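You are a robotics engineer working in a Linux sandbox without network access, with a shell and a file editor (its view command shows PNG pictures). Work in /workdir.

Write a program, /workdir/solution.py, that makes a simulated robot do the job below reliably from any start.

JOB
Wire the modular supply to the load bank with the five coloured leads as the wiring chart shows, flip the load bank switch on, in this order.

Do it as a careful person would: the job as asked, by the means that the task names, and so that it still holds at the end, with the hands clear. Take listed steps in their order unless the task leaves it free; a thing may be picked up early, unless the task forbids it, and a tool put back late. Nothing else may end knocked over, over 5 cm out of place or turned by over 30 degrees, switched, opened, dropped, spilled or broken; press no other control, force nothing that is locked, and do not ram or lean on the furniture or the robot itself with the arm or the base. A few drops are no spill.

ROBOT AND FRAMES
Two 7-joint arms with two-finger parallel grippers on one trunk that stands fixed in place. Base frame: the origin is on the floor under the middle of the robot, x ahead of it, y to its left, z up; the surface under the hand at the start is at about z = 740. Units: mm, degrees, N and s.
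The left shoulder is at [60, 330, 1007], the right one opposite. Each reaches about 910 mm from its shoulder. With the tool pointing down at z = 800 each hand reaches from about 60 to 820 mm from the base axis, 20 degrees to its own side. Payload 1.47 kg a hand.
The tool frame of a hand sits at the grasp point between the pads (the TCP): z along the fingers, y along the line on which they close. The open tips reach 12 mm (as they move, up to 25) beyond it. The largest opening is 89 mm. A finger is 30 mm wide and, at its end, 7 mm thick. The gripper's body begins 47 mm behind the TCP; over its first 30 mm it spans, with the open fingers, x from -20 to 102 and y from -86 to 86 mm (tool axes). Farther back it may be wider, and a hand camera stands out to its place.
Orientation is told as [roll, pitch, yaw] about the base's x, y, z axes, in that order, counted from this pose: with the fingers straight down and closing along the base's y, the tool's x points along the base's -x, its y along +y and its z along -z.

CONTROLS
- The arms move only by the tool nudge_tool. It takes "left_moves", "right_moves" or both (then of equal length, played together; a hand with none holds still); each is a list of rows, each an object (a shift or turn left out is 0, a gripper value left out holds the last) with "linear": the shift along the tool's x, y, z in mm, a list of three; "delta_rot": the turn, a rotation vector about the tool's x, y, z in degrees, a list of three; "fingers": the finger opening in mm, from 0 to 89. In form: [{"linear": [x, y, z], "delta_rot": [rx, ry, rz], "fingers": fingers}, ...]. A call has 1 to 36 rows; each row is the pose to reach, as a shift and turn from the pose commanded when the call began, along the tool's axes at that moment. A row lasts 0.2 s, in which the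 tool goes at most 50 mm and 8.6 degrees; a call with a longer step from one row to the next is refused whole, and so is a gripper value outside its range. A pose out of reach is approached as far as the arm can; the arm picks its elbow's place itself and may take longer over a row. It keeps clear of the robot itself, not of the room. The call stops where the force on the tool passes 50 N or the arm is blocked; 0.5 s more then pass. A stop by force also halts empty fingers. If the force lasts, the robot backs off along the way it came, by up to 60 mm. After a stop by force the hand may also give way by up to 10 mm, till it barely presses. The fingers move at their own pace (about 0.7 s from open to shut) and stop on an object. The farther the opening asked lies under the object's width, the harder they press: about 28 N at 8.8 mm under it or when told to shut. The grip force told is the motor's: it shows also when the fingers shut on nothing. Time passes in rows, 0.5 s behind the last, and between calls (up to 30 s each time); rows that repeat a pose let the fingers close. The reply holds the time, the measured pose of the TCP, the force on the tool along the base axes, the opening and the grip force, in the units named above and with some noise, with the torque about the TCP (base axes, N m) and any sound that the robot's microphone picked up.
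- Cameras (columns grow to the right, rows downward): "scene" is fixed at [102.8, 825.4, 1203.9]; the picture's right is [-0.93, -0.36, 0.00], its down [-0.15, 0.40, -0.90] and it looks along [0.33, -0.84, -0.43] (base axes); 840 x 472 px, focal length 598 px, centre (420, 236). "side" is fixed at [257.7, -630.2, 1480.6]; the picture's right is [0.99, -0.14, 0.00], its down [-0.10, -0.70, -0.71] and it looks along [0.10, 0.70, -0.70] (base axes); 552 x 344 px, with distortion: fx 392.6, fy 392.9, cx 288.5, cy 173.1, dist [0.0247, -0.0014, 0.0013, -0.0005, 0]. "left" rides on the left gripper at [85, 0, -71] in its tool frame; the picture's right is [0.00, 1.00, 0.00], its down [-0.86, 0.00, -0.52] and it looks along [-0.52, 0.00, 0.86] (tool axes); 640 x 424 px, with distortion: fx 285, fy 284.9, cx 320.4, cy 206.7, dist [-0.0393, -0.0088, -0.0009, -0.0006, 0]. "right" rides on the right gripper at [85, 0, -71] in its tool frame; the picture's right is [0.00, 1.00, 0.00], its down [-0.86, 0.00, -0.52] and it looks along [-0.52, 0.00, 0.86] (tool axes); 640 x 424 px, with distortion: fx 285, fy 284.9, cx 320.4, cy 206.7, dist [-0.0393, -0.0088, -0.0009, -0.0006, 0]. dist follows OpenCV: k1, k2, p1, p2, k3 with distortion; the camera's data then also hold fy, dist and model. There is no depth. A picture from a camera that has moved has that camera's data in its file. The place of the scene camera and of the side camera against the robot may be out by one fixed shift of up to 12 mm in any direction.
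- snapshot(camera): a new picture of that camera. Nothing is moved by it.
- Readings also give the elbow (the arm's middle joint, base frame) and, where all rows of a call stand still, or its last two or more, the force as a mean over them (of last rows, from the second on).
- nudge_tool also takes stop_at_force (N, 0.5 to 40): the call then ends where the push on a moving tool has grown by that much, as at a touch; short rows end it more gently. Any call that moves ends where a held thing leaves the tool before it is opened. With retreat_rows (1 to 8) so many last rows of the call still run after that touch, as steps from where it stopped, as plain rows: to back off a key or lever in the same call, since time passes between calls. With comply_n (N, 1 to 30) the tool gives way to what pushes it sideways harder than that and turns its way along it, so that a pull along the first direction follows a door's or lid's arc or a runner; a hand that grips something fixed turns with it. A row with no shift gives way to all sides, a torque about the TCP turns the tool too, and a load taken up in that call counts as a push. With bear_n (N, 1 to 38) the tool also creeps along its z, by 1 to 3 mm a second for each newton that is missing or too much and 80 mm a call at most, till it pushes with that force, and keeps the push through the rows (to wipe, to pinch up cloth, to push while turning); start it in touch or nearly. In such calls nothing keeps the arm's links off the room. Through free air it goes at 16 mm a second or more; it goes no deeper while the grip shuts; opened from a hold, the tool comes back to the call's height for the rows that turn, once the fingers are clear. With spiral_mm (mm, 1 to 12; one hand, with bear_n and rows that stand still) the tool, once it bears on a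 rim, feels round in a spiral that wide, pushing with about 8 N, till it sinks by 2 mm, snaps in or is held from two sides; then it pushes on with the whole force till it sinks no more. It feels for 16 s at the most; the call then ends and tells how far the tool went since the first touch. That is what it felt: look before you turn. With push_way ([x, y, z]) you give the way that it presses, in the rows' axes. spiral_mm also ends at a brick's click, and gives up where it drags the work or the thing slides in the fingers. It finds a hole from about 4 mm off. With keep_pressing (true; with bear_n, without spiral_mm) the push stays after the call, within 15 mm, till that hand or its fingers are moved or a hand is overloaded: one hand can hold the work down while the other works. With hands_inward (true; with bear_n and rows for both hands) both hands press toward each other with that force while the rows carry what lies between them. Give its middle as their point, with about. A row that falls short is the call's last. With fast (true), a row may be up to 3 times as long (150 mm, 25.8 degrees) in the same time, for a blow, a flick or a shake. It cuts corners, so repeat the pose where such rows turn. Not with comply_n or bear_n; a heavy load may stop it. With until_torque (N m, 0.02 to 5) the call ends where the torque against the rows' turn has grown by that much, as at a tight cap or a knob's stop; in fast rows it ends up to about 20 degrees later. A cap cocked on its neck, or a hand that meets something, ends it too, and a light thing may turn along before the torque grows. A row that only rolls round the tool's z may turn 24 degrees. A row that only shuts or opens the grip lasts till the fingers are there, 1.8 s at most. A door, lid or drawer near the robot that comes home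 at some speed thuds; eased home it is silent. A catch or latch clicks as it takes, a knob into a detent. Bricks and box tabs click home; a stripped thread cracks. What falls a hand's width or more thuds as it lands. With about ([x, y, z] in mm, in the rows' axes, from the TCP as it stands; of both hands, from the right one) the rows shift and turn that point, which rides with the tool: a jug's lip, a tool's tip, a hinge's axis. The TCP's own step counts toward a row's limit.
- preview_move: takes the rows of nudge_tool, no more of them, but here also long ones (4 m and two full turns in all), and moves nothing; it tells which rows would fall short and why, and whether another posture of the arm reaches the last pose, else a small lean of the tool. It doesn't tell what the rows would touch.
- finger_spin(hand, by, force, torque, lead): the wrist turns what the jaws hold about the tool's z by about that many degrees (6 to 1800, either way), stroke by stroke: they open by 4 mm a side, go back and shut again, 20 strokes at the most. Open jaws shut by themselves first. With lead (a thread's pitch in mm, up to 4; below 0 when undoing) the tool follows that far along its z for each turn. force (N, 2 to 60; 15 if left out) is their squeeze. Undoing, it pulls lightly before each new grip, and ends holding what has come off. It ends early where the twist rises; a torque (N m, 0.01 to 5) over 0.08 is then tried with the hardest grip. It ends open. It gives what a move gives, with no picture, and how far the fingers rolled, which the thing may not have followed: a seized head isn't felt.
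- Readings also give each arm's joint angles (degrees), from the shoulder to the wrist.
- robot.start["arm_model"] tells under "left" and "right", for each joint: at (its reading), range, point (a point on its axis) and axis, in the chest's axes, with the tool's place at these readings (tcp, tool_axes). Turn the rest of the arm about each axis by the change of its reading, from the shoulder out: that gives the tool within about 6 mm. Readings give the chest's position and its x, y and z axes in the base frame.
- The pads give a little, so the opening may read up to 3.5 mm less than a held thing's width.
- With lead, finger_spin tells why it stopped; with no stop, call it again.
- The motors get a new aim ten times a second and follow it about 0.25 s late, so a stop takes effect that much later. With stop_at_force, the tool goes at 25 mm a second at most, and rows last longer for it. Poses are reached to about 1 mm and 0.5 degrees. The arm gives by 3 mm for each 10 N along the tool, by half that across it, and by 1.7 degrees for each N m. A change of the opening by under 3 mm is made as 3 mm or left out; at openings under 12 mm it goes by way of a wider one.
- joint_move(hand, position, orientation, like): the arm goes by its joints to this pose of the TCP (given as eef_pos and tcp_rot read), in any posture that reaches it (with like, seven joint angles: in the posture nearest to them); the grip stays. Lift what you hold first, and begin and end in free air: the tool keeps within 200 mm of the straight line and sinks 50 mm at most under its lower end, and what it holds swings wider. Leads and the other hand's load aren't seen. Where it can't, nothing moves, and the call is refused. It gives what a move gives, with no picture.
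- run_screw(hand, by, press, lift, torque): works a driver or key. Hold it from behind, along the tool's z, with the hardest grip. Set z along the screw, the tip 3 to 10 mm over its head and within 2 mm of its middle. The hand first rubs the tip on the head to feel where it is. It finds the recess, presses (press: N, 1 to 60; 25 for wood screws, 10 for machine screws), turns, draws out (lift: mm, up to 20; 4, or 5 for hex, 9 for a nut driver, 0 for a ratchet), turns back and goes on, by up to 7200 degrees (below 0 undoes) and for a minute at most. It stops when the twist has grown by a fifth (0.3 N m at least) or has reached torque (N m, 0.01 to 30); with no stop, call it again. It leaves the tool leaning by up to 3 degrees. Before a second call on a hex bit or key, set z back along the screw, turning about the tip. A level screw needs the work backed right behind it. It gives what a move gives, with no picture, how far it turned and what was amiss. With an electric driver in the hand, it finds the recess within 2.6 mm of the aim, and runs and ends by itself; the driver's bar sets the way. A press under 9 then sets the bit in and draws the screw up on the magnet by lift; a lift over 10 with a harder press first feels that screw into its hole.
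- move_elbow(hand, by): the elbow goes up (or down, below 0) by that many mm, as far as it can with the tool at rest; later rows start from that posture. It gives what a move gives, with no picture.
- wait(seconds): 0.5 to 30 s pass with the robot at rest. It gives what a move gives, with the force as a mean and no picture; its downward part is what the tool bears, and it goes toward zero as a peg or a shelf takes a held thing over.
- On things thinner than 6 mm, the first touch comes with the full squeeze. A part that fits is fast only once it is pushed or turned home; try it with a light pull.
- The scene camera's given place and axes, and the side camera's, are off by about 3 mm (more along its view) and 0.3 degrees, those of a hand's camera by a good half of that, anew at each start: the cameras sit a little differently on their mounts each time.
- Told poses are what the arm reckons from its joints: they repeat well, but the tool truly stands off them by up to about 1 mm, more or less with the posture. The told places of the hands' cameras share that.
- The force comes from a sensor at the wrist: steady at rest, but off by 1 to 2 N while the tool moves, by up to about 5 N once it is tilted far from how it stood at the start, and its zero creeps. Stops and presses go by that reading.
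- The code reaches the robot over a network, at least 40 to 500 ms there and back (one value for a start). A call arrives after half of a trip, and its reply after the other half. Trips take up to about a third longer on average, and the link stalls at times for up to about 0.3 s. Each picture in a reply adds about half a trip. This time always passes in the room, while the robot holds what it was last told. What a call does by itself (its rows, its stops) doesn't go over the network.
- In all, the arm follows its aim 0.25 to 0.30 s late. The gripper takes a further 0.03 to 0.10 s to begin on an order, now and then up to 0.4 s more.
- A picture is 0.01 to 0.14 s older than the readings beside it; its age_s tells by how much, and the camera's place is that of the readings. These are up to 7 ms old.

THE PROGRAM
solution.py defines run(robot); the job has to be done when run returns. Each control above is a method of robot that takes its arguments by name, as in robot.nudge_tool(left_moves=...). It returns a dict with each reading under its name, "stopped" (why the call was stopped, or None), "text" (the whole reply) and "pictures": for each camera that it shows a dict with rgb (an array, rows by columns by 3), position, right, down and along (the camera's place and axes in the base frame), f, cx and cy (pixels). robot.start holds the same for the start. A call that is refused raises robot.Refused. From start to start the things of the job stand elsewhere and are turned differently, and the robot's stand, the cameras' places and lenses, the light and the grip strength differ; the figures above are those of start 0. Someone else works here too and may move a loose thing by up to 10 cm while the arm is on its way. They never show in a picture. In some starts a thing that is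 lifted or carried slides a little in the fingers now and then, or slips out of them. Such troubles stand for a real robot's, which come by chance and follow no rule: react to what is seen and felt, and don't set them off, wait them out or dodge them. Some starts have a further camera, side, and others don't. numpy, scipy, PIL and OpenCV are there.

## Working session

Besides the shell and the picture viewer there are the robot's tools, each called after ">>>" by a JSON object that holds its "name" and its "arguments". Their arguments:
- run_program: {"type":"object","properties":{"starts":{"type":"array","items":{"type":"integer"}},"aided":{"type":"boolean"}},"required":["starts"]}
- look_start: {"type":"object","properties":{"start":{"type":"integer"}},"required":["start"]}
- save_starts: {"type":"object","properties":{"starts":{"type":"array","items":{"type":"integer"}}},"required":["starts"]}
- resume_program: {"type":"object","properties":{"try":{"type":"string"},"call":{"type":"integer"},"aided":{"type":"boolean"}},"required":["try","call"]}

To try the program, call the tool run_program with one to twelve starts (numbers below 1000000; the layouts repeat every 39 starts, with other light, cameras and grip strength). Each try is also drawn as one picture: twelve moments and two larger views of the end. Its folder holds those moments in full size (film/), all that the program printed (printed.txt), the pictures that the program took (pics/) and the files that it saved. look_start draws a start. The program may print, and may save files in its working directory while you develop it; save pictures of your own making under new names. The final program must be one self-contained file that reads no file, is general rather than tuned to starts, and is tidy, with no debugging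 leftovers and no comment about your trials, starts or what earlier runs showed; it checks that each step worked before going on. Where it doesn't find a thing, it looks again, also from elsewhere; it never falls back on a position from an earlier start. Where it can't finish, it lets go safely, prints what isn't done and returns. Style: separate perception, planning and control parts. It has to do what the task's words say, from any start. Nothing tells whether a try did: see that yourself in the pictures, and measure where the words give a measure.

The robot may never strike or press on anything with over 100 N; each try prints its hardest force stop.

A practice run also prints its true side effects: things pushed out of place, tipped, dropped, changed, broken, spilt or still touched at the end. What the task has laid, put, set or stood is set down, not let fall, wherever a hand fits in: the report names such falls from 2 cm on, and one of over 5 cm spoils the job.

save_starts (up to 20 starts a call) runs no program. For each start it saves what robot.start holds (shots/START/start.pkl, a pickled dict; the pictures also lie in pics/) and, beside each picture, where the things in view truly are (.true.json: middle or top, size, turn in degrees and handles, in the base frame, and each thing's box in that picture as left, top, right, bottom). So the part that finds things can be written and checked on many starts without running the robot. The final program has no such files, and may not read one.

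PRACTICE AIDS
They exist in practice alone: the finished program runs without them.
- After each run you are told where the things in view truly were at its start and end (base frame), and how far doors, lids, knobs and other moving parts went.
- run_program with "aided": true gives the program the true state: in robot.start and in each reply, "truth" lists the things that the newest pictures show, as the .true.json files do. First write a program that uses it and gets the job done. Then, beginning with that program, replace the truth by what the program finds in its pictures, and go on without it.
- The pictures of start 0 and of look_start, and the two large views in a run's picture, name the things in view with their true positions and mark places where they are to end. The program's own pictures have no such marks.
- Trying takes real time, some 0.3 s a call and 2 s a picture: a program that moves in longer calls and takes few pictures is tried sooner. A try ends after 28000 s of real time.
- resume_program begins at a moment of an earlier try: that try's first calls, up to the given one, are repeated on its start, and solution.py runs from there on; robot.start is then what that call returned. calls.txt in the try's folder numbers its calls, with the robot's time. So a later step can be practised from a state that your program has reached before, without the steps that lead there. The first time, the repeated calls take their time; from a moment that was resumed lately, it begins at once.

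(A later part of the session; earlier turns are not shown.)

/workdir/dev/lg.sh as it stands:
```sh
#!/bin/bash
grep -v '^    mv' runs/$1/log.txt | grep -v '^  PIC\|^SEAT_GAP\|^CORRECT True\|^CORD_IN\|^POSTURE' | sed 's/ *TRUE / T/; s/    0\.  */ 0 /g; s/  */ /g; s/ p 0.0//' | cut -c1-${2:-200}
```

```bash
cd /workdir && dev/lg.sh 010_start10 | grep -v '^PUSH_HOME sn\|^INSERT True\|^PLUG_IN_VIEW \[<'; dev/lg.sh 010_start7 | grep -v '^PUSH_HOME sn\|^INSERT True\|^PLUG_IN_VIEW \[<\|^TAKE 1'; grep -B1 'PLUG_IN_VIEW \[None' runs/010*/log.txt; grep -h 'switch_on' runs/010*/log.txt | grep mv | sed 's/  */ /g' | cut -c1-170 | head -40; grep -h SEAT_GAP runs/010*/log.txt | awk '{print $2}' | sort -n | tail -8
```

```text
FIND_BOXES [488. 92. 0.] 
CAMERA_OFFSET [-2. 1.2 1. ] 
CAMERA_OFFSET [-1.4 1.5 1.9] 
SOCKET_SHIFT [-0.2 -1.3 -0.3] 
SOCKET_SHIFT [ 0.3 -2.4 -0.4] 
READ_CHART {'red': {'left': 0, 'right': 2}, 'yellow': {'left': 1, 'right': 0}, 'blue': {'left': 2, 'right': 4}, 'white': {'left': 3, 'right': 1}, 'orange': {'left': 4, 'right': 3}} 
NEXT_COLOUR red {('orange', 'white'), ('yellow', 'blue'), ('red', 'blue'), ('red', 'yellow'), ('blue', 'white')} r:[-21. 129.] r:[-158. -318.] o:[-222. 302.] o:[-135. -157.] y:[-52. 240.] y:[-110. -22
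CHOOSE_GRASPS [<red cord right [-144.3 -249.3 25. 0 0. -106.4] cost 3.14 along 376.0>, <red ready right [-158.6 -311.9 31.3 0 0. -100. ] cost 0.00 along 7.0>] 
TOW_SHIFT [ 55.6 -128.5] 
TAKE 4.40 <red cord right [-145.6 -248.9 25. 0 0. -106.1] cost 3.14 along 376.0>
NEXT_COLOUR red {('blue', 'white'), ('red', 'blue'), ('orange', 'white'), ('yellow', 'blue')} r:[-51. 17.] r:[-107. -445.] o:[-222. 302.] o:[-135. -157.] y:[-52. 240.] y:[-110. -223.] b:[-181. 103.] b
CHOOSE_GRASPS [<red ready left [-52.1 9.5 31.3 0. 0 88. ] cost 0.06 along 7.0>, <red ready right [-107.2 -439. 31.3 0 0. -103. ] cost 0.00 along 7.0>] 
TAKE 17.20 <red ready left [-51.7 9.5 31.3 0. 0 88. ] cost 0.06 along 7.0>
TAKE 16.80 <red ready right [-107.1 -439.5 31.3 0 0. -103.4] cost 0.00 along 7.0>
PLUG_IN_HAND <plug [-37.5 187.2 57.9] h 0.1 p 0.8 s 1.20> ahead 7.0 tool [-44.4 187.2 82.8 0.1 0.3 0.1] T[-37.1 185.9 58. ] h 1.0 tilt 89 z [791.0, 805.0]
PLUG_IN_HAND <plug [ -36.3 -125.3 56.8] h 0.1 p -3.6 s 1.18> ahead 7.0 tool [ -43.3 -125.2 83.2 -0.2 0 0.1] T[ -37.1 -125.1 58. ] h 0.0 tilt 93 z [790.0, 806.0]
NEXT_COLOUR yellow {('blue', 'white'), ('orange', 'white'), ('yellow', 'blue')} o:[-222. 302.] o:[-140. -157.] y:[-52. 239.] y:[-110. -223.] b:[-181. 102.] b:[ -45. -341.] w:[-137. 231.] w:[-188. -230
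CHOOSE_GRASPS [<yellow ready left [-53.7 232.7 31.3 0. 0 84. ] cost 0.00 along 7.0>, <yellow ready right [-111. -217. 31.3 0 0. -95.5] cost 0.00 along 7.0>] 
TAKE 17.20 <yellow ready left [-53.9 232.7 31.3 0. 0 84. ] cost 0.00 along 7.0>
TAKE 17.20 <yellow ready right [-110.7 -217. 31.3 0 0. -95.9] cost 0.00 along 7.0>
PLUG_IN_HAND <plug [-36.8 155.5 58.3] h 0.1 p -0.2 s 1.28> ahead 7.0 tool [-43.8 155.5 83.4 0.1 0. 0.1] T[-37.1 154.9 59. ] h 0.0 tilt 90 z [792.0, 806.0]
PLUG_IN_HAND <plug [-36.4 -65.4 58.9] h -0.1 p -0.2 s 1.29> ahead 7.0 tool [-43.5 -65.4 84.2 0.1 -0.2 -0.1] T[-38.1 -65.1 61. ] h 0.0 tilt 90 z [793.0, 808.0]
NEXT_COLOUR blue {('blue', 'white'), ('orange', 'white')} o:[-222. 301.] o:[-141. -157.] b:[-181. 102.] b:[ -44. -341.] w:[-137. 232.] w:[-188. -230.]
CHOOSE_GRASPS [<blue ready left [-179. 94.7 31.3 0 0. 110. ] cost 0.18 along 7.0>, <blue ready right [ -46.7 -335.2 31.3 0 0. -85.5] cost 0.00 along 7.0>] 
TAKE 17.20 <blue ready left [-179. 95.2 31.3 0 0. 110. ] cost 0.18 along 7.0>
TAKE 16.80 <blue ready right [ -46.2 -335.2 31.3 0 0. -85.5] cost 0.00 along 7.0>
PLUG_IN_HAND <plug [-37.9 126. 59.4] h 0.0 p -0.2 s 1.17> ahead 7.0 tool [-44.8 126. 83.7 0.1 0.3 0. ] T[-38.1 124.9 60. ] h 0.0 tilt 91 z [793.0, 807.0]
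PLUG_IN_HAND <plug [ -36.3 -185.9 58.4] h -0.1 p -0.6 s 1.17> ahead 7.0 tool [ -43.4 -185.8 83.7 -0.2 -0.1 -0.1] T[ -37.1 -186.1 60. ] h 0.0 tilt 90 z [793.0, 807.0]
NEXT_COLOUR orange {('orange', 'white')} o:[-222. 302.] o:[-150. -159.] w:[-137. 234.] w:[-188. -230.]
CHOOSE_GRASPS [<orange ready left [-222.8 294.5 31.3 0 0. 98. ] cost 0.00 along 7.0>, <orange ready right [-152.9 -152.6 31.3 0 0. -76.5] cost 0.00 along 7.0>] 
TAKE 17.20 <orange ready left [-222.7 294.5 31.3 0 0. 98.4] cost 0.00 along 7.0>
TAKE 16.80 <orange ready right [-152.8 -152.6 31.3 0 0. -77.6] cost 0.00 along 7.0>
PLUG_IN_HAND <plug [-36.8 64.8 56.5] h 0.3 p -11.2 s 1.23> ahead 7.0 tool [-43.8 64.8 84.7 0. 0 0.3] T[-34.1 63.9 54. ] h 1.0 tilt 106 z [782.0, 807.0]
INSERT False orange left
RESTING_PLACE <plug [-45.3 72.5 7. ] h 0.0 s 0.00> 
PLUG_IN_HAND <plug [ -36.9 -154.9 58.9] h 0.0 p -0.4 s 1.27> ahead 7.0 tool [ -44. -154.9 84.5 0 -0.2 0 ] T[ -37.1 -154.1 60. ] h 0.0 tilt 90 z [793.0, 807.0]
NEXT_COLOUR orange {('orange', 'white')} o:[-43. 75.] w:[-136. 234.] w:[-188. -230.]
CHOOSE_GRASPS [<orange ready left [-48.7 74.6 31.3 0. 0 4.5] cost 0.00 along 7.0>] 
TAKE 17.20 <orange ready left [-48.7 74.4 31.3 0. 0 4.9] cost 0.00 along 7.0>
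PLUG_IN_HAND <plug [-37.7 65.4 61.8] h -0.2 p 7.5 s 1.28> ahead 7.0 tool [-44.7 65.5 84.2 -0.1 0. -0.2] T[-37.1 64.9 62. ] h 0.0 tilt 83 z [792.0, 811.0]
NEXT_COLOUR white set() w:[-137. 234.] w:[-188. -230.]
CHOOSE_GRASPS [<white ready left [-139.4 226.8 31.3 0 0. 77. ] cost 0.00 along 7.0>, <white ready right [-189.5 -223.8 31.3 0 0. -91. ] cost 0.00 along 7.0>] 
TAKE 17.20 <white ready left [-139. 226.7 31.3 0 0. 77. ] cost 0.00 along 7.0>
TAKE 16.80 <white ready right [-189.5 -223.8 31.3 0 0. -91. ] cost 0.00 along 7.0>
PLUG_IN_HAND <plug [-37.7 95.5 58.8] h 0.1 p 0.4 s 1.35> ahead 7.0 tool [-44.7 95.5 84.3 0. 0.1 0.1] T[-38.1 94.9 60. ] h 0.0 tilt 90 z [792.0, 807.0]
PLUG_IN_HAND <plug [-37.3 -95.5 59.5] h -0.1 p -6.2 s 1.27> ahead 7.0 tool [-44.3 -95.4 84.4 -0.1 0. -0.1] T[-37.1 -95.1 60. ] h 0.0 tilt 97 z [789.0, 810.0]
PUSH_HOME stuck 
PLUG_IN_HAND <plug [-27.6 -95.8 42.7] h -0.1 p 0.8 s 1.27> ahead 3.2 tool [-28.7 -95.7 65.5 -0.1 5. -0.1] T[-25.1 -95.1 40. ] h 0.0 tilt 92 z [772.0, 788.0]
KNOB_PLACE [ 40. -113.5 93. ] 
KNOB_PLACE [ 40. -137.5 93. ] 
END 495.4 real 668.5007493495941 cpu 14.085735757 origin [488.1 90.1 740. ] 0.0
FIND_BOXES [494. -10. 0.] 
CAMERA_OFFSET [ 0.8 -1.4 -0.8] 
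CAMERA_OFFSET [2.3 1.8 0.6] 
SOCKET_SHIFT [-6.7 0.5 -0.6] 
SOCKET_SHIFT [-6.1 0.1 -0.9] 
READ_CHART {'red': {'left': 0, 'right': 2}, 'yellow': {'left': 1, 'right': 0}, 'blue': {'left': 2, 'right': 4}, 'white': {'left': 3, 'right': 1}, 'orange': {'left': 4, 'right': 3}} 
NEXT_COLOUR red {('yellow', 'red')} r:[-142. 118.] r:[ -77. -336.] o:[-246. 223.] o:[-258. -243.] y:[-82. 295.] y:[-117. -166.] b:[-215. 147.] b:[-216. -318.] w:[-137. 295.] w:[-189. -168.]
CHOOSE_GRASPS [<red ready left [-137.7 111.6 31.3 0 0. 117.5] cost 0.28 along 7.0>, <red ready right [ -77. -327.9 31.3 0 0. -89. ] cost 0.00 along 7.0>] 
RESTING_PLACE <plug [-126.4 118.1 7. ] h 117.5 s 0.00> 
NEXT_COLOUR red {('yellow', 'red')} r:[-126. 120.] r:[ -79. -339.] o:[-246. 223.] o:[-258. -243.] y:[-83. 295.] y:[-116. -167.] b:[-215. 148.] b:[-217. -318.] w:[-137. 295.] w:[-189. -168.]
CHOOSE_GRASPS [<red ready left [-121.8 113.1 31.3 0 0. 114. ] cost 0.00 along 7.0>, <red ready right [ -77.5 -331. 31.3 0 0. -93. ] cost 0.00 along 7.0>] 
PLUG_IN_HAND <plug [-37. 184.4 58. ] h -0.2 p -1.1 s 1.14> ahead 7.0 tool [-44. 184.5 83.7 -0.2 0.1 -0.2] T[-37.6 184.7 59. ] h 0.0 tilt 90 z [792.0, 807.0]
PLUG_IN_HAND <plug [ -37. -124.2 61.3] h 0.0 p 0.6 s 1.17> ahead 7.0 tool [ -44. -124.2 84.8 -0.1 0 0. ] T[ -34.6 -124.3 61. ] h 0.0 tilt 90 z [793.0, 808.0]
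NEXT_COLOUR yellow set() o:[-246. 223.] o:[-259. -243.] y:[-83. 295.] y:[-121. -166.] b:[-215. 147.] b:[-217. -319.] w:[-137. 295.] w:[-190. -169.]
CHOOSE_GRASPS [<yellow ready left [-81.8 287.2 31.3 0. 0 84.5] cost 0.00 along 7.0>, <yellow ready right [-121.9 -157.9 31.3 0 0. -76.5] cost 0.00 along 7.0>] 
PLUG_IN_HAND <plug [-38. 154.9 59. ] h -0.1 p -0.4 s 1.23> ahead 7.0 tool [-45.1 154.8 84.4 0.2 -0.1 -0.1] T[-37.6 154.7 60. ] h 0.0 tilt 90 z [793.0, 807.0]
PLUG_IN_HAND <plug [-37.4 -64.9 59. ] h -0.1 p 0.9 s 1.26> ahead 7.0 tool [-44.5 -64.8 82.7 -0.3 -0.1 -0.1] T[-34.6 -64.3 58. ] h 0.0 tilt 90 z [791.0, 805.0]
NEXT_COLOUR white set() o:[-246. 223.] o:[-259. -243.] b:[-216. 147.] b:[-217. -318.] w:[-137. 295.] w:[-190. -168.]
CHOOSE_GRASPS [<white ready left [-136.8 287.4 31.3 0 0. 82. ] cost 0.00 along 7.0>, <white ready right [-187.6 -160.4 31.3 0 0. -97.5] cost 0.00 along 7.0>] 
PLUG_IN_HAND <plug [-38.2 95.2 61.1] h 0.1 s 1.29> ahead 7.0 tool [-45.1 95.3 84.8 -0.2 0.3 0.1] T[-37.6 95.7 61. ] h 0.0 tilt 90 z [794.0, 808.0]
PLUG_IN_HAND <plug [-37.8 -95.8 59.2] h -0.2 p 1.1 s 1.31> ahead 7.0 tool [-44.7 -95.8 83.7 0.1 0.2 -0.2] T[-35.6 -95.3 59. ] h 0.0 tilt 90 z [792.0, 807.0]
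NEXT_COLOUR blue set() o:[-246. 223.] o:[-259. -243.] b:[-215. 147.] b:[-217. -318.]
CHOOSE_GRASPS [<blue ready left [-214.5 139.5 31.3 0 0. 90. ] cost 0.00 along 7.0>, <blue ready right [-215.8 -311.4 31.3 0 0. -91. ] cost 0.00 along 7.0>] 
PLUG_IN_HAND <plug [-37.3 125.4 58.1] h 0.2 s 1.12> ahead 7.0 tool [-44.2 125.4 83.9 0. 0.2 0.2] T[-36.6 125.7 59. ] h 0.0 tilt 90 z [792.0, 806.0]
PLUG_IN_HAND <plug [ -36.4 -184.7 59.4] h -0.1 s 1.15> ahead 7.0 tool [ -43.4 -184.7 83.6 0 0. -0.1] T[ -35.6 -184.3 60. ] h 0.0 tilt 90 z [793.0, 807.0]
NEXT_COLOUR orange set() o:[-246. 223.] o:[-259. -243.]
CHOOSE_GRASPS [<orange ready left [-245.5 215.4 31.3 0 0. 88. ] cost 0.00 along 7.0>, <orange ready right [-257.6 -235.4 31.3 0 0. -92. ] cost 0.00 along 7.0>] 
PLUG_IN_HAND <plug [-37.1 65.2 58.1] h 0.3 p -0.4 s 1.21> ahead 7.0 tool [-44.1 65.1 83.4 0.2 0.1 0.3] T[-36.6 65.7 59. ] h 1.0 tilt 90 z [792.0, 806.0]
PLUG_IN_HAND <plug [ -36.6 -155. 59.5] h -0.1 p 1.1 s 1.22> ahead 7.0 tool [ -43.5 -154.9 83.9 -0.3 0.2 -0.1] T[ -35.6 -155.3 60. ] h -1.0 tilt 90 z [793.0, 807.0]
KNOB_PLACE [ 40. -112.5 93. ] 
KNOB_PLACE [ 40. -137. 93.] 
END 371.4 real 494.88494396209717 cpu 12.506204538 origin [487.6 -9.7 740. ] 0.0
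runs/010_start8/log.txt-  PIC 71 choose_grasps right
runs/010_start8/log.txt:PLUG_IN_VIEW [None, .] TRUE [-196.  -139.4    7. ] h 267.0 tilt 90 z [740.0, 754.0]
 mv 464.8 switch_on left [ 10. 125. 190. 0. 0. 0.] err [-0.9 -0.2 0.5 0.1 -0.5 0. ] F [ 0.3 0. -0.5] w 88.8 g 0.0 J7 -163.5 
 mv 464.8 switch_on right [ 10. -125. 190. 0. 0. 0.] err [ 0. -0.3 0.1 -0.2 -0.4 0. ] F [ 0.1 -0.1 0.2] w 88.8 g 0.0 J7 -142.2 
 mv 468.0 switch_on left [-110. 330. 240. 0. 0. 0.] err [-1. 0.6 -0.6 0. -0.5 0.1] F [ 0.2 -0.2 -0.4] w 88.8 g 0.1 J7 -167.4 
 mv 468.0 switch_on right [ 40. -91.5 160. 0. 0. 0. ] err [-0.4 -0.4 -0.6 -0.3 -0.3 -0.1] F [-0.5 -0.2 0. ] w 0.0 g 22.7 J7 -139.0 
 mv 472.1 switch_on right [ 40. -91.5 115. 0. 0. 0. ] err [-0.5 -0.1 -0.6 -0.3 -0.3 -0.1] F [-0.2 0.2 0. ] w 0.0 g 22.5 J7 -137.9 
 mv 473.3 switch_on right [ 40. -95.5 115. 0. 0. 0. ] err [-0.5 2.3 0.1 0.2 -0.4 0.2] F [ 1.7 5.3 -1.4] w 0.0 g 22.5 J7 -138.6 
 mv 474.5 switch_on right [ 40. -99.5 115. 0. 0. 0. ] err [-0.5 0.1 0. 0. -0.3 0.1] F [ 0.5 1.6 -0.9] w 0.0 g 22.8 J7 -138.9 
 mv 475.7 switch_on right [ 40. -103.5 115. 0. 0. 0. ] err [-0.2 0.6 -0.1 0. -0.3 0. ] F [-1.2 1.9 -0.1] w 0.0 g 22.8 J7 -139.3 
 mv 476.9 switch_on right [ 40. -107.5 115. 0. 0. 0. ] err [ 0.1 0.1 -0.1 0. -0.3 0. ] F [ 0.1 1.6 -0.1] w 0.0 g 22.7 J7 -139.7 
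 mv 478.1 switch_on right [ 40. -111.5 115. 0. 0. 0. ] err [-0.2 0.3 0.2 0. -0.4 0. ] F [0.8 1.2 0.2] w 0.0 g 22.7 J7 -140.1 
 mv 479.2 switch_on right [ 40. -115.5 115. 0. 0. 0. ] err [ 0.2 -0.6 -0.3 -0.1 -0.3 0. ] F [-0.1 0.4 0.1] w 0.0 g 22.7 J7 -140.5 heard: click 
 mv 480.4 switch_on right [ 40. -119.5 115. 0. 0. 0. ] err [-0.7 3. 0. 0.2 -0.4 0.3] F [ 0.9 5.1 -1.2] w 0.0 g 22.5 J7 -141.0 
 mv 481.6 switch_on right [ 40. -123.5 115. 0. 0. 0. ] err [-0.9 6.8 0.2 0.6 -0.6 0.5] F [ 3.9 11.7 -3.8] w 0.0 g 22.7 J7 -141.5 
 mv 482.8 switch_on right [ 40. -127.5 115. 0. 0. 0. ] err [-1. 10.7 0.3 0.9 -0.7 0.7] F [ 5. 16.3 -5.5] w 0.0 g 22.8 J7 -141.8 
 mv 484.0 switch_on right [ 40. -131.5 115. 0. 0. 0. ] err [-1.1 14.5 0.5 1.3 -0.8 1. ] F [ 7.2 22.8 -6.1] w 0.0 g 22.4 J7 -142.4 
 mv 485.2 switch_on right [ 40. -135.5 115. 0. 0. 0. ] err [-1.3 18.5 0.6 1.6 -1. 1.2] F [ 8.9 27.7 -7.8] w 0.0 g 22.3 J7 -142.8 
 mv 486.6 switch_on right [ 40. -139.5 115. 0. 0. 0. ] err [-1.5 22.3 0.7 2.1 -1.1 1.4] F [ 11.5 34.2 -10.4] w 0.0 g 22.8 J7 -143.3 
 mv 487.8 switch_on right [ 40. -143.5 115. 0. 0. 0. ] err [-1.6 26.2 0.9 2.4 -1.3 1.6] F [ 12.6 39.8 -12.8] w 0.0 g 22.6 J7 -143.8 
 mv 488.9 switch_on right [ 38.4 -111.3 115.9 2.4 -1.3 1.6] err [-1. -0.6 -0.6 -0.1 -0.2 0.2] F [0.1 0. 0. ] w 0.0 g 22.3 J7 -143.0 
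 mv 490.1 switch_on right [ 38.4 -111.3 165.9 2.4 -1.3 1.6] err [-1. -0.2 -1. -0.1 -0.2 0.2] F [-0.1 0. -0.4] w 0.0 g 22.7 J7 -144.0 
 mv 492.3 switch_on left [ 10. 125. 190. 0. 0. 0.] err [-0.8 -0.3 0.3 0.1 -0.4 0. ] F [ 0.2 -0.2 -0.2] w 88.8 g 0.1 J7 -163.6 
 mv 492.3 switch_on right [ 10. -125. 190. 0. 0. 0.] err [ 0. -0.3 -0.3 0.2 -0.2 0.3] F [-0.3 0.1 -0.4] w 88.8 g 0.0 J7 -142.5 
 mv 344.4 switch_on left [ 10. 125. 190. 0. 0. 0.] err [ 0.3 0.2 0.1 -0.2 -0.2 -0.1] F [ 0.3 -0.7 0.3] w 88.8 g 0.0 J7 -152.8 
 mv 344.4 switch_on right [ 10. -125. 190. 0. 0. 0.] err [-1.5 -0.8 -0.3 0.2 0.4 -0.3] F [-0.2 -0.2 0.2] w 88.4 g 0.1 J7 -117.5 
 mv 347.7 switch_on left [-110. 330. 240. 0. 0. 0.] err [ 0.1 0.3 -1.2 -0.1 -0.2 -0.1] F [ 0.5 -0.1 0.3] w 88.8 g 0.0 J7 -175.2 
 mv 347.7 switch_on right [ 40. -90.5 160. 0. 0. 0. ] err [-1.5 -0.4 -0.8 -0.2 0.3 -0.2] F [ 0. -0.3 0. ] w 0.0 g 22.2 J7 -116.7 
 mv 351.4 switch_on right [ 40. -90.5 115. 0. 0. 0. ] err [-1.8 -0.6 -0.9 -0.2 0.4 -0.2] F [ 0.2 -0.2 0.1] w 0.0 g 23.0 J7 -115.1 
 mv 352.4 switch_on right [ 40. -94.5 115. 0. 0. 0. ] err [-2.4 1.9 -0.8 0.2 0.3 0.2] F [-0.6 3.9 -1.1] w 0.0 g 22.2 J7 -115.6 
 mv 353.5 switch_on right [ 40. -98.5 115. 0. 0. 0. ] err [-2.2 0.1 -0.8 0. 0.3 0. ] F [-0.7 2. -0.3] w 0.0 g 22.2 J7 -115.9 
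 mv 354.6 switch_on right [ 40. -102.5 115. 0. 0. 0. ] err [-1.8 0.5 -0.7 0. 0.3 0. ] F [-1. 1.8 -0.2] w 0.0 g 22.9 J7 -116.1 
 mv 355.6 switch_on right [ 40. -106.5 115. 0. 0. 0. ] err [-1.5 0.1 -0.6 0. 0.4 -0.1] F [-0.7 1.2 0. ] w 0.0 g 22.8 J7 -116.4 
 mv 356.7 switch_on right [ 40. -110.5 115. 0. 0. 0. ] err [-1.4 -0.3 -0.6 0. 0.3 0. ] F [ 1. 1.6 -0.3] w 0.0 g 22.9 J7 -116.8 
 mv 357.7 switch_on right [ 40. -114.5 115. 0. 0. 0. ] err [-2. -0.9 -1. -0.1 0.3 0. ] F [ 0.1 -0.1 -0.2] w 0.0 g 23.1 J7 -116.7 heard: click 
 mv 358.8 switch_on right [ 40. -118.5 115. 0. 0. 0. ] err [-1.7 2.1 -0.6 0.2 0.3 0.2] F [ 1.3 4.4 -1.6] w 0.0 g 22.7 J7 -117.1 
 mv 359.8 switch_on right [ 40. -122.5 115. 0. 0. 0. ] err [-1.8 5.9 -0.5 0.6 0.2 0.5] F [ 3.8 11.6 -4. ] w 0.0 g 22.8 J7 -117.4 
 mv 360.9 switch_on right [ 40. -126.5 115. 0. 0. 0. ] err [-2.1 9.7 -0.2 1.2 0. 0.7] F [ 6.9 19.8 -6.9] w 0.0 g 22.0 J7 -117.7 
 mv 361.9 switch_on right [ 40. -130.5 115. 0. 0. 0. ] err [-2.4 13.5 0. 1.6 -0.1 0.9] F [ 8.2 25.6 -7.7] w 0.0 g 22.3 J7 -117.9 
 mv 363.0 switch_on right [ 40. -134.5 115. 0. 0. 0. ] err [-2.5 17.4 0.2 2. -0.2 1.1] F [ 9.9 33.2 -10.2] w 0.0 g 22.5 J7 -118.2 
 mv 364.0 switch_on right [ 40. -138.5 115. 0. 0. 0. ] err [-2.6 21.2 0.3 2.6 -0.4 1.4] F [ 14.2 41.7 -13.3] w 0.0 g 22.3 J7 -118.5 
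 mv 364.9 switch_on right [ 37.4 -111.3 115.3 2.6 -0.4 1.4] err [-2.4 -0.6 -0.7 0.2 0.3 0. ] F [ 0.1 -0.7 -0.1] w 0.0 g 23.4 J7 -118.1 
1.19
1.25
1.31
1.38
1.44
1.50
1.50
1.50
```

```bash
cd /workdir && wc -l src/*.py && cat src/a_head.py && cat dev/debug.py && cat build.py
```

```text
  167 src/a_head.py
  467 src/b_perception.py
  254 src/c_planning.py
  182 src/d_control.py
  328 src/e_job.py
 1398 total
"""Wire the modular supply to the load bank as the chart shows, then switch the bank on.

Parts: equipment and geometry, perception, planning, control, and the job itself.
Units are mm, degrees and N. Once the two boxes are found, everything is told in the bench
frame: its origin is on the table, midway between the boxes in the plane of their front faces,
with x into the boxes, y to the left and z up. A pose is [x, y, z, lean, pitch, yaw].
The left hand serves the supply and the right hand the load bank.
"""
import contextlib
import functools
import itertools
from dataclasses import dataclass

import cv2
import numpy as np
from scipy import ndimage, optimize, sparse
from scipy.spatial import cKDTree
from scipy.spatial.transform import Rotation

# ======================================================================================
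# Equipment and geometry
# ======================================================================================

HANDS = ("left", "right")
SIDE = {"left": 1, "right": -1}
COLOURS = ("red", "orange", "yellow", "blue", "white")
TABLE_HEIGHT = 740.0

# Blocks are given by their lowest and highest corner.
BOXES = {"left": ((0, 40, 0), (150, 210, 86)), "right": ((0, -210, 0), (150, -40, 86))}
KNOB_TRACK = ((33, -145, 86), (47, -105, 101))
CHART = ((98, -215, 86), (215, 215, 330))
CHART_FOOT, CHART_TILT = np.array([107.0, 0.0, 100.0]), 22.5
CHART_ROWS, CHART_TILE_Y = (157.5, 123.8, 90.2, 56.5, 23.0), 147.5
SOCKETS = {hand: np.array([(0.0, 125 * SIDE[hand] + 60 - 30 * k, 40.0) for k in range(5)])
           for hand in HANDS}
SOCKET_HALF_SIZE = {"left": (7.4, 5.6), "right": (6.2, 4.3)}
KNOB_OFF, KNOB_ON = np.array([40.0, -113.0, 93.0]), np.array([40.0, -137.0, 93.0])

# A plug is told by the centre of its coloured body; its black nose points along its own x.
BODY_HALF, NOSE_TIP, BOOT_END = np.array([12.0, 8.4, 7.0]), 21.0, -21.0
CORD_RADIUS, CORD_LENGTH, CORD_STEP = 2.6, 425.0, 4.0

# The fingertips' outline in the tool frame, fully open: the edges that the camera sees.
FINGER_EDGES = np.array([[(-16.4, 45.5, -11.2), (-16.4, 45.5, 9.8)],
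                         [(-12.4, 45.5, 12.8), (8.6, 45.5, 12.8)],
                         [(13.6, 47.5, 12.7), (13.6, 51.0, 12.7)],
                         [(13.6, 53.3, 10.8), (13.6, 53.3, 5.8)]])
OPEN, TIP_REACH = 89.0, 25.0

# A plug is held by its upper half, so that the fingers pass between plugs already seated:
# the TCP is then this far behind its centre and above its axis.
GRIP_BACK, GRIP_RISE = 7.0, 24.3


def other_hand(hand):
    return HANDS[hand == HANDS[0]]


def pose(position, yaw=0.0, pitch=0.0, lean=0.0):
    return np.array([*position, lean, pitch, yaw], float)


def moved(start, shift):
    return start + np.array([*shift, 0, 0, 0], float)


def turn(yaw, pitch=0.0, roll=0.0):
    return Rotation.from_euler("xyz", [roll, pitch, yaw], degrees=True).as_matrix()


def tool_axes(tool):
    return turn(tool[5], tool[4], tool[3]) * [-1, 1, -1]


def direction(heading):
    return np.array([np.cos(np.radians(heading)), np.sin(np.radians(heading)), 0.0])


def heading_of(vector):
    return np.degrees(np.arctan2(vector[1], vector[0]))


def wrapped(angle, around=0.0):
    return (angle - around + 180) % 360 - 180 + around


def grid(xs, ys, zs):
    return np.stack(np.meshgrid(xs, ys, zs, indexing="ij"), -1).reshape(-1, 3).astype(float)


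def corners(block):
    return grid(*zip(*block))


def distance_to_blocks(points, blocks):
    gaps = [np.maximum(np.subtract(low, points), np.subtract(points, high)) for low, high in blocks]
    return np.min([np.linalg.norm(np.maximum(gap, 0), axis=-1) + np.minimum(gap.max(-1), 0)
                   for gap in gaps], 0)


def finger_blocks(opening):
    """Both fingers with their links, as blocks in the tool frame."""
    inner = opening / 2
    tip = TIP_REACH - 13 * max(0.0, (opening - 30) / 59) ** 2
    blocks = [((-15, inner, tip - 42), (15, inner + 7, tip)),
              ((-8, inner, tip - 42), (8, inner + 13, tip - 8))]
    for rise, reach in ((31, 19), (41, 28), (49, 39), (57, 53 - 0.12 * opening)):
        blocks.append(((-11, inner + 4, -65), (11, inner + reach, tip - rise)))
    return blocks + [((lo[0], -hi[1], lo[2]), (hi[0], -lo[1], hi[2])) for lo, hi in blocks]


def hand_blocks(opening):
    """Fingers, palm, camera and wrist housing, as blocks in the tool frame."""
    return finger_blocks(opening) + [((-24, -51, -60), (24, 51, -46)),
                                     ((-28, -54, -86), (28, 54, -60)),
                                     ((-37, -54, -140), (37, 54, -86)),
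                                     ((73, -15, -97), (112, 15, -61)),
                                     ((37, -8, -125), (73, 8, -87)),
                                     ((-57, -30, -118), (-28, 30, -78))]


def resampled(line, spacing):
    lengths = np.r_[0, np.cumsum(np.linalg.norm(np.diff(line, axis=0), axis=1))]
    marks = np.arange(0, lengths[-1] + spacing, spacing)
    return np.stack([np.interp(marks, lengths, column) for column in line.T], 1)


def climb(score, start, steps, halvings=4):
    """Pattern search for the highest score; a step of 0 keeps that parameter fixed."""
    best, steps = np.array(start, float), np.array(steps, float)
    top = score(best)
    for _ in range(halvings):
        for _ in range(8):
            before = top
            for axis in np.flatnonzero(steps):
                for sign in (1, -1):
                    trial = best.copy()
                    trial[axis] += sign * steps[axis]
                    value = score(trial)
                    if value > top:
                        best, top = trial, value
                        break
            if top == before:
                break
        steps /= 2
    return best, top


@dataclass
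class Plug:
    centre: np.ndarray
    heading: float
    pitch: float = 0.0
    score: float = 0.0

    def at(self, along):
        """The point on the plug's axis that far from its centre toward the nose."""
        return self.centre + along * turn(self.heading, self.pitch)[:, 0]


@dataclass
class Lead:
    """What a look over the table shows of one lead; the cord runs from end 0 to end 1."""
    cord: np.ndarray
    plugs: list

import pickle, sys, time, traceback
np.set_printoptions(precision=1, suppress=True, linewidth=220)
CAP = 750
_LOG = open('log.txt', 'w'); _S = {'n': 0, 'rig': None, 'truth': [], 'calls': 0}
def log(*a):
    print(*a, file=_LOG, flush=True)
def _who():
    names = [f.name for f in traceback.extract_stack() if f.name not in ('_who', '_look', '_move', 'go', 'shift', 'travel', 'wrapper', '<dictcomp>', '<listcomp>', 'look_with_both')]
    return names[-1]
_look0, _move0 = Rig.look, Rig.move
def _look(self, hand):
    p = _look0(self, hand); _S['rig'] = self
    lens = {k: v for k, v in p.lens.items() if k != 'rgb'}
    T = _S.get('snap', {}).get('truth') or []
    T = [dict(t, centre=(np.array(t['centre']) - self.origin) @ turn(self.yaw)) for t in T if 'centre' in t]
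    _S['truth'] = T
    with open('data.pkl', 'ab') as f:
        pickle.dump(dict(png=cv2.imencode('.png', p.lens['rgb'])[1], lens=lens, position=p.position, axes=p.axes, tool=p.tool, width=self.width(hand),
                         chroma=p.table_chroma, cam=hand, tag=_who(), truth=T), f)
    log('  PIC', _S['n'], _who(), hand); _S['n'] += 1
    return p
def _move(self, paths, fingers=None, guard=None, hold=0):
    ok = _move0(self, paths, fingers, guard, hold)
    for h in paths:
        log('    mv', f"{self.reply['clock']:.1f}", _who(), h, np.array(paths[h][-1]), 'err', self.tool(h) - paths[h][-1], 'F', self.force(h), 'w', self.width(h), 'g', self.reply[h + '_grip_force'], 'J7', self.reply[h + '_joint angles'][6], self.heard, (self.reply['stopped'] or '')[:70])
    return ok
Rig.look, Rig.move = _look, _move
def _fmt(v):
    if isinstance(v, Grasp): return f"<{v.end.colour} {v.kind} {v.hand} {v.tool} cost {v.cost:.2f} along {v.along}>"
    if isinstance(v, Plug): return f"<plug {v.centre} h {v.heading:.1f} p {v.pitch:.1f} s {v.score:.2f}>"
    if isinstance(v, (list, tuple)): return '[' + ', '.join(map(_fmt, v)) + ']'
    if isinstance(v, float): return f"{v:.2f}"
    if isinstance(v, (np.ndarray, str, int, bool, dict, set, type(None), np.bool_)): return str(v)[:260]
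    return '.'
def _true(colour, near):
    T = [t for t in _S['truth'] if t['name'].endswith((colour or '') + ' lead plug')]
    if not T: return ''
    t = min(T, key=lambda t: np.linalg.norm(t['centre'] - near))
    return f"TRUE {t['centre']} h {t['yaw'] + 90} tilt {t['tilt']} z {t['foot_top_z']}"
def _wrap(owner, name, extra=None):
    f = owner[name] if isinstance(owner, dict) else getattr(owner, name)
    def wrapper(*a, **k):
        r = f(*a, **k); log(name.upper(), _fmt(r), extra(r, *a) if extra else ''); return r
    if isinstance(owner, dict): owner[name] = wrapper
    else: setattr(owner, name, staticmethod(wrapper) if isinstance(owner.__dict__[name], staticmethod) else wrapper)
G = globals()
for _n in ('camera_offset', 'find_boxes', 'socket_shift', 'read_chart', 'tow_shift', 'resting_place', 'knob_place', 'push_home', 'cord_in_view'): _wrap(G, _n)
_wrap(G, 'next_colour', lambda r, ends, loops, on, sb: f"{on} " + ' '.join(f"{c[0]}:{e.place[:2].round()}{'' if e.plug else '?'}" for c in ends for e in ends[c]))
_wrap(G, 'plug_in_view', lambda r, p, c, near: _true(c, near))
_wrap(G, 'plug_in_hand', lambda r, p, a: f"ahead {a:.1f} tool {p.tool} " + _true(None, p.tool[:3] + [7, 0, -24]))
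_keep0 = Rig.keep_posture
def _keep(self, hand):
    a = np.array(self.reply[hand + '_joint angles']); e = self.reply[hand + '_elbow']; _keep0(self, hand)
    log('POSTURE', f"{self.reply['clock']:.0f}", hand, a, e, '->', np.array(self.reply[hand + '_joint angles']), self.tool(hand))
    if self.reply['clock'] > CAP: raise Unfinished('debug cap')
Rig.keep_posture = _keep
_wrap(G, 'seat_gap', lambda r, p, c, s: f"{c} {s} " + _true(c, s))
_wrap(Job, 'choose_grasps'); _wrap(Job, 'take', lambda r, j, g: _fmt(g)); _wrap(Job, 'insert', lambda r, j, c, h: f"{c} {h}")
_wrap(Job, 'correct', lambda r, g, p: _fmt(g.end.plug) + ' ' + _true(g.end.colour, g.tool[:3]))
_wrap(Job, 'find_sockets', lambda r, j: '') if False else None
_run0 = run
class _Robot:
    def __init__(s, r): s._r = r
    def __getattr__(s, k): return getattr(s._r, k)
    def snapshot(s, **k):
        _S['snap'] = s._r.snapshot(**k); return _S['snap']
def run(robot):
    t = time.time(); robot = _Robot(robot)
    try: _run0(robot)
    except Exception: log(traceback.format_exc()); raise
    finally: log('END', _S['rig'].reply['clock'], 'real', time.time() - t, 'cpu', time.process_time(), 'origin', _S['rig'].origin, _S['rig'].yaw)
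import sys,glob
parts=sorted(glob.glob('src/[a-e]_*.py'))
s=''.join(open(p).read() for p in parts).rstrip()+'\n'
open('dev/sol.py','w').write(s)
for extra in sys.argv[1:]:
    if extra!='final': s+='\n\n'+open(extra).read()
if len(sys.argv)>1: open('solution.py','w').write(s)
```

```bash
cd /workdir && cat src/d_control.py
```

```text
# ======================================================================================
# Control
# ======================================================================================

ROW_SHIFT, ROW_TURN, MAX_ROWS = 45.0, 7.5, 36
TOUCH_FORCE, SNAG_FORCE, PUSH_FORCE = 4.0, 10.0, 41.0
SNAPPED, MISSED, STUCK = "snapped", "missed", "stuck"


class Rig:
    """The two arms and their cameras, in the bench frame."""

    def __init__(self, robot):
        self.robot, self.reply, self.heard = robot, robot.start, ""
        self.origin, self.yaw = np.zeros(3), 0.0
        self.camera_offsets = {hand: np.zeros(3) for hand in HANDS}
        self.table_chroma = dict.fromkeys(HANDS)
        self.postures = {}
        self.aims = {hand: np.zeros(6) for hand in HANDS}
        self._aim_where_it_is(HANDS)

    def set_frame(self, origin, yaw):
        """Go on in the frame that has this origin and yaw in the present one."""
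        for hand, aim in self.aims.items():
            self.aims[hand] = pose((aim[:3] - origin) @ turn(yaw), aim[5] - yaw, aim[4], aim[3])
        self.origin, self.yaw = self.origin + turn(self.yaw) @ origin, self.yaw + yaw

    def tool(self, hand):
        lean, pitch, yaw = self.reply[f"{hand}_tcp_rot"]
        position = (self.reply[f"{hand}_eef_pos"] - self.origin) @ turn(self.yaw)
        return pose(position, wrapped(yaw - self.yaw, self.aims[hand][5]), pitch, lean)

    def force(self, hand):
        return np.array(self.reply[f"{hand}_contact_force"]) @ turn(self.yaw)

    def width(self, hand):
        return self.reply[f"{hand}_width"]

    def look(self, hand):
        shot, tool = self.robot.snapshot(camera=hand)["pictures"][hand], self.tool(hand)
        position = (shot["position"] - self.origin) @ turn(self.yaw) + tool_axes(tool) @ self.camera_offsets[hand]
        axes = np.array([shot["right"], shot["down"], shot["along"]]) @ turn(self.yaw)
        return Picture(shot, position, axes, tool, self.width(hand), self.table_chroma[hand])

    def move(self, paths, fingers=None, guard=None, hold=0):
        """Lead the hands through their lists of poses together; False if they were stopped.

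        fingers maps hands to openings, and guard is the rise in force that ends the move.
        """
        hands, fingers = list(paths), fingers or {}
        rows = self._rows(paths)
        rows += [rows[-1]] * hold
        self.heard = ""
        while rows:
            turned = [abs(row[:, 3:] - [self.aims[hand][3:] for hand in hands]).max() for row in rows]
            count = min([MAX_ROWS, len(rows)] + [k for k, angle in enumerate(turned) if angle > 140])
            part, rows = rows[:count], rows[count:]
            arguments = {f"{hand}_moves": [self._step(hand, row[k], fingers.get(hand)) for row in part]
                         for k, hand in enumerate(hands)}
            self.reply = self.robot.nudge_tool(**arguments, **({"stop_at_force": guard} if guard else {}))
            self.heard += " ".join(line for line in self.reply["text"].splitlines() if line.startswith("heard"))
            if not self.reply["stopped"]:
                self.aims.update(zip(hands, part[-1]))
                continue
            self._aim_where_it_is(hands)
            if "left the tool" not in self.reply["stopped"]:
                return False
            # One hand has lost what it held; the move goes on, and the caller sees the empty grip.
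            here = np.array([self.aims[hand] for hand in hands])
            rest = part[np.argmin([abs(row - here).sum() for row in part]):] + rows
            rows = self._rows({hand: [row[k] for row in rest] for k, hand in enumerate(hands)})
        return True

    def go(self, hand, *path, fingers=None, **options):
        return self.move({hand: path}, {hand: fingers}, **options)

    def shift(self, hand, shift, **options):
        return self.go(hand, moved(self.aims[hand], shift), **options)

    def travel(self, paths, fingers=None):
        """A move through free air; True if the hands arrived."""
        self.move(paths, fingers, hold=1)
        astray = [hand for hand in paths if np.linalg.norm((self.tool(hand) - self.aims[hand])[:3]) > 2.5]
        self._aim_where_it_is(astray)
        return all(np.linalg.norm((self.tool(hand) - path[-1])[:3]) < 6 for hand, path in paths.items())

    def grip(self, hand, opening):
        self.go(hand, self.aims[hand], fingers=opening, hold=2)
        return self.width(hand)

    def trim(self, hand, target):
        """Take out what the arm is off that pose by its own reading."""
        error = (target - self.tool(hand))[:3]
        if 0.5 < np.linalg.norm(error) < 4:
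            self.shift(hand, error, hold=1)

    def keep_posture(self, hand):
        """In free air, undo the elbow's drift since the first call of this at the same pose."""
        angles = np.array(self.reply[f"{hand}_joint angles"])
        usual = self.postures.setdefault(hand, angles)
        if abs(angles - usual).max() > 15:
            with contextlib.suppress(self.robot.Refused):
                self.reply = self.robot.joint_move(hand=hand, position=self.reply[f"{hand}_eef_pos"],
                                                   orientation=self.reply[f"{hand}_tcp_rot"], like=usual.tolist())
                self._aim_where_it_is([hand])

    def _aim_where_it_is(self, hands):
        self.aims.update({hand: self.tool(hand) for hand in hands})

    def _rows(self, paths):
        rows, last = [], np.array([self.aims[hand] for hand in paths])
        for waypoint in np.stack(list(paths.values()), 1):
            change = waypoint - last
            count = max(1, np.linalg.norm(change[:, :3], axis=1).max() / ROW_SHIFT,
                        np.linalg.norm(change[:, 3:], axis=1).max() / ROW_TURN)
            rows += list(np.linspace(last, waypoint, int(np.ceil(count)) + 1)[1:])
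            last = waypoint
        return rows

    def _step(self, hand, target, opening):
        axes = tool_axes(self.aims[hand])
        row = {"linear": ((target - self.aims[hand])[:3] @ axes).tolist(),
               "delta_rot": Rotation.from_matrix(axes.T @ tool_axes(target)).as_rotvec(degrees=True).tolist()}
        return row if opening is None else {**row, "fingers": float(opening)}


def rise(rig, hand):
    """Draw the hand back along its fingers, then up to where it may travel."""
    tool = rig.aims[hand]
    if tool[2] < TRAVEL_HEIGHT - 5:
        backed = moved(tool, -30 * tool_axes(tool)[:, 2])
        rig.travel({hand: [backed, pose((*backed[:2], max(TRAVEL_HEIGHT, backed[2])), tool[5])]})


def close_on(rig, grasp):
    """From just above, go down and grip; returns the width held, or None if the way is blocked."""
    hand, target = grasp.hand, grasp.tool
    if grasp.kind == CORD:
        rig.go(hand, grasp.backed_off(-2.5), guard=TOUCH_FORCE)
        if rig.tool(hand)[2] > target[2] + 3:
            return None
        rig.shift(hand, (0, 0, 0.3))
    elif rig.go(hand, target, guard=TOUCH_FORCE, hold=1):
        rig.trim(hand, target)
    elif rig.tool(hand)[2] > target[2] + 2:
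        return None
    return rig.grip(hand, 0)


def set_down(rig, hand, target, opening, lift=22.0):
    """Carry what is held to that pose, lower it till it rests, and let go."""
    here = rig.aims[hand]
    slope = (target - here)[:3] * np.clip((lift - 22) / 160, 0, 0.25)
    path = [moved(here, (0, 0, 22)), moved(here, slope + [0, 0, lift]),
            moved(target, -slope + [0, 0, lift]), moved(target, (0, 0, 22))]
    if rig.go(hand, *path, guard=SNAG_FORCE):
        rig.go(hand, target, guard=TOUCH_FORCE)
    else:
        rig.shift(hand, (0, 0, target[2] - rig.aims[hand][2]), guard=TOUCH_FORCE)
    rig.grip(hand, opening)
    rise(rig, hand)


def push_home(rig, hand):
    """From a first touch, push along x in steps, giving way across it, till the plug snaps in."""
    touched, limited = rig.tool(hand)[0], 0
    while limited < 3 and rig.aims[hand][0] < touched + 40:
        force = rig.force(hand)
        if -force[0] > 18 and rig.tool(hand)[0] < touched + 1.1:
            return MISSED
        step = np.clip((PUSH_FORCE + force[0]) / 1.8, 0.5, 4.5)
        limited += step < 3
        rig.shift(hand, (step, 0.15 * force[1], 0.25 * force[2] + 0.25 * step), hold=1)
        if "snap" in rig.heard:
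            return SNAPPED
    return STUCK


def ease_off(rig, hand, pitch=0.0):
    """Take the push off, so that the hand doesn't spring forward when it lets go."""
    rig.go(hand, pose(rig.tool(hand)[:3] + [2, 0, 0], pitch=pitch), hold=1)
```

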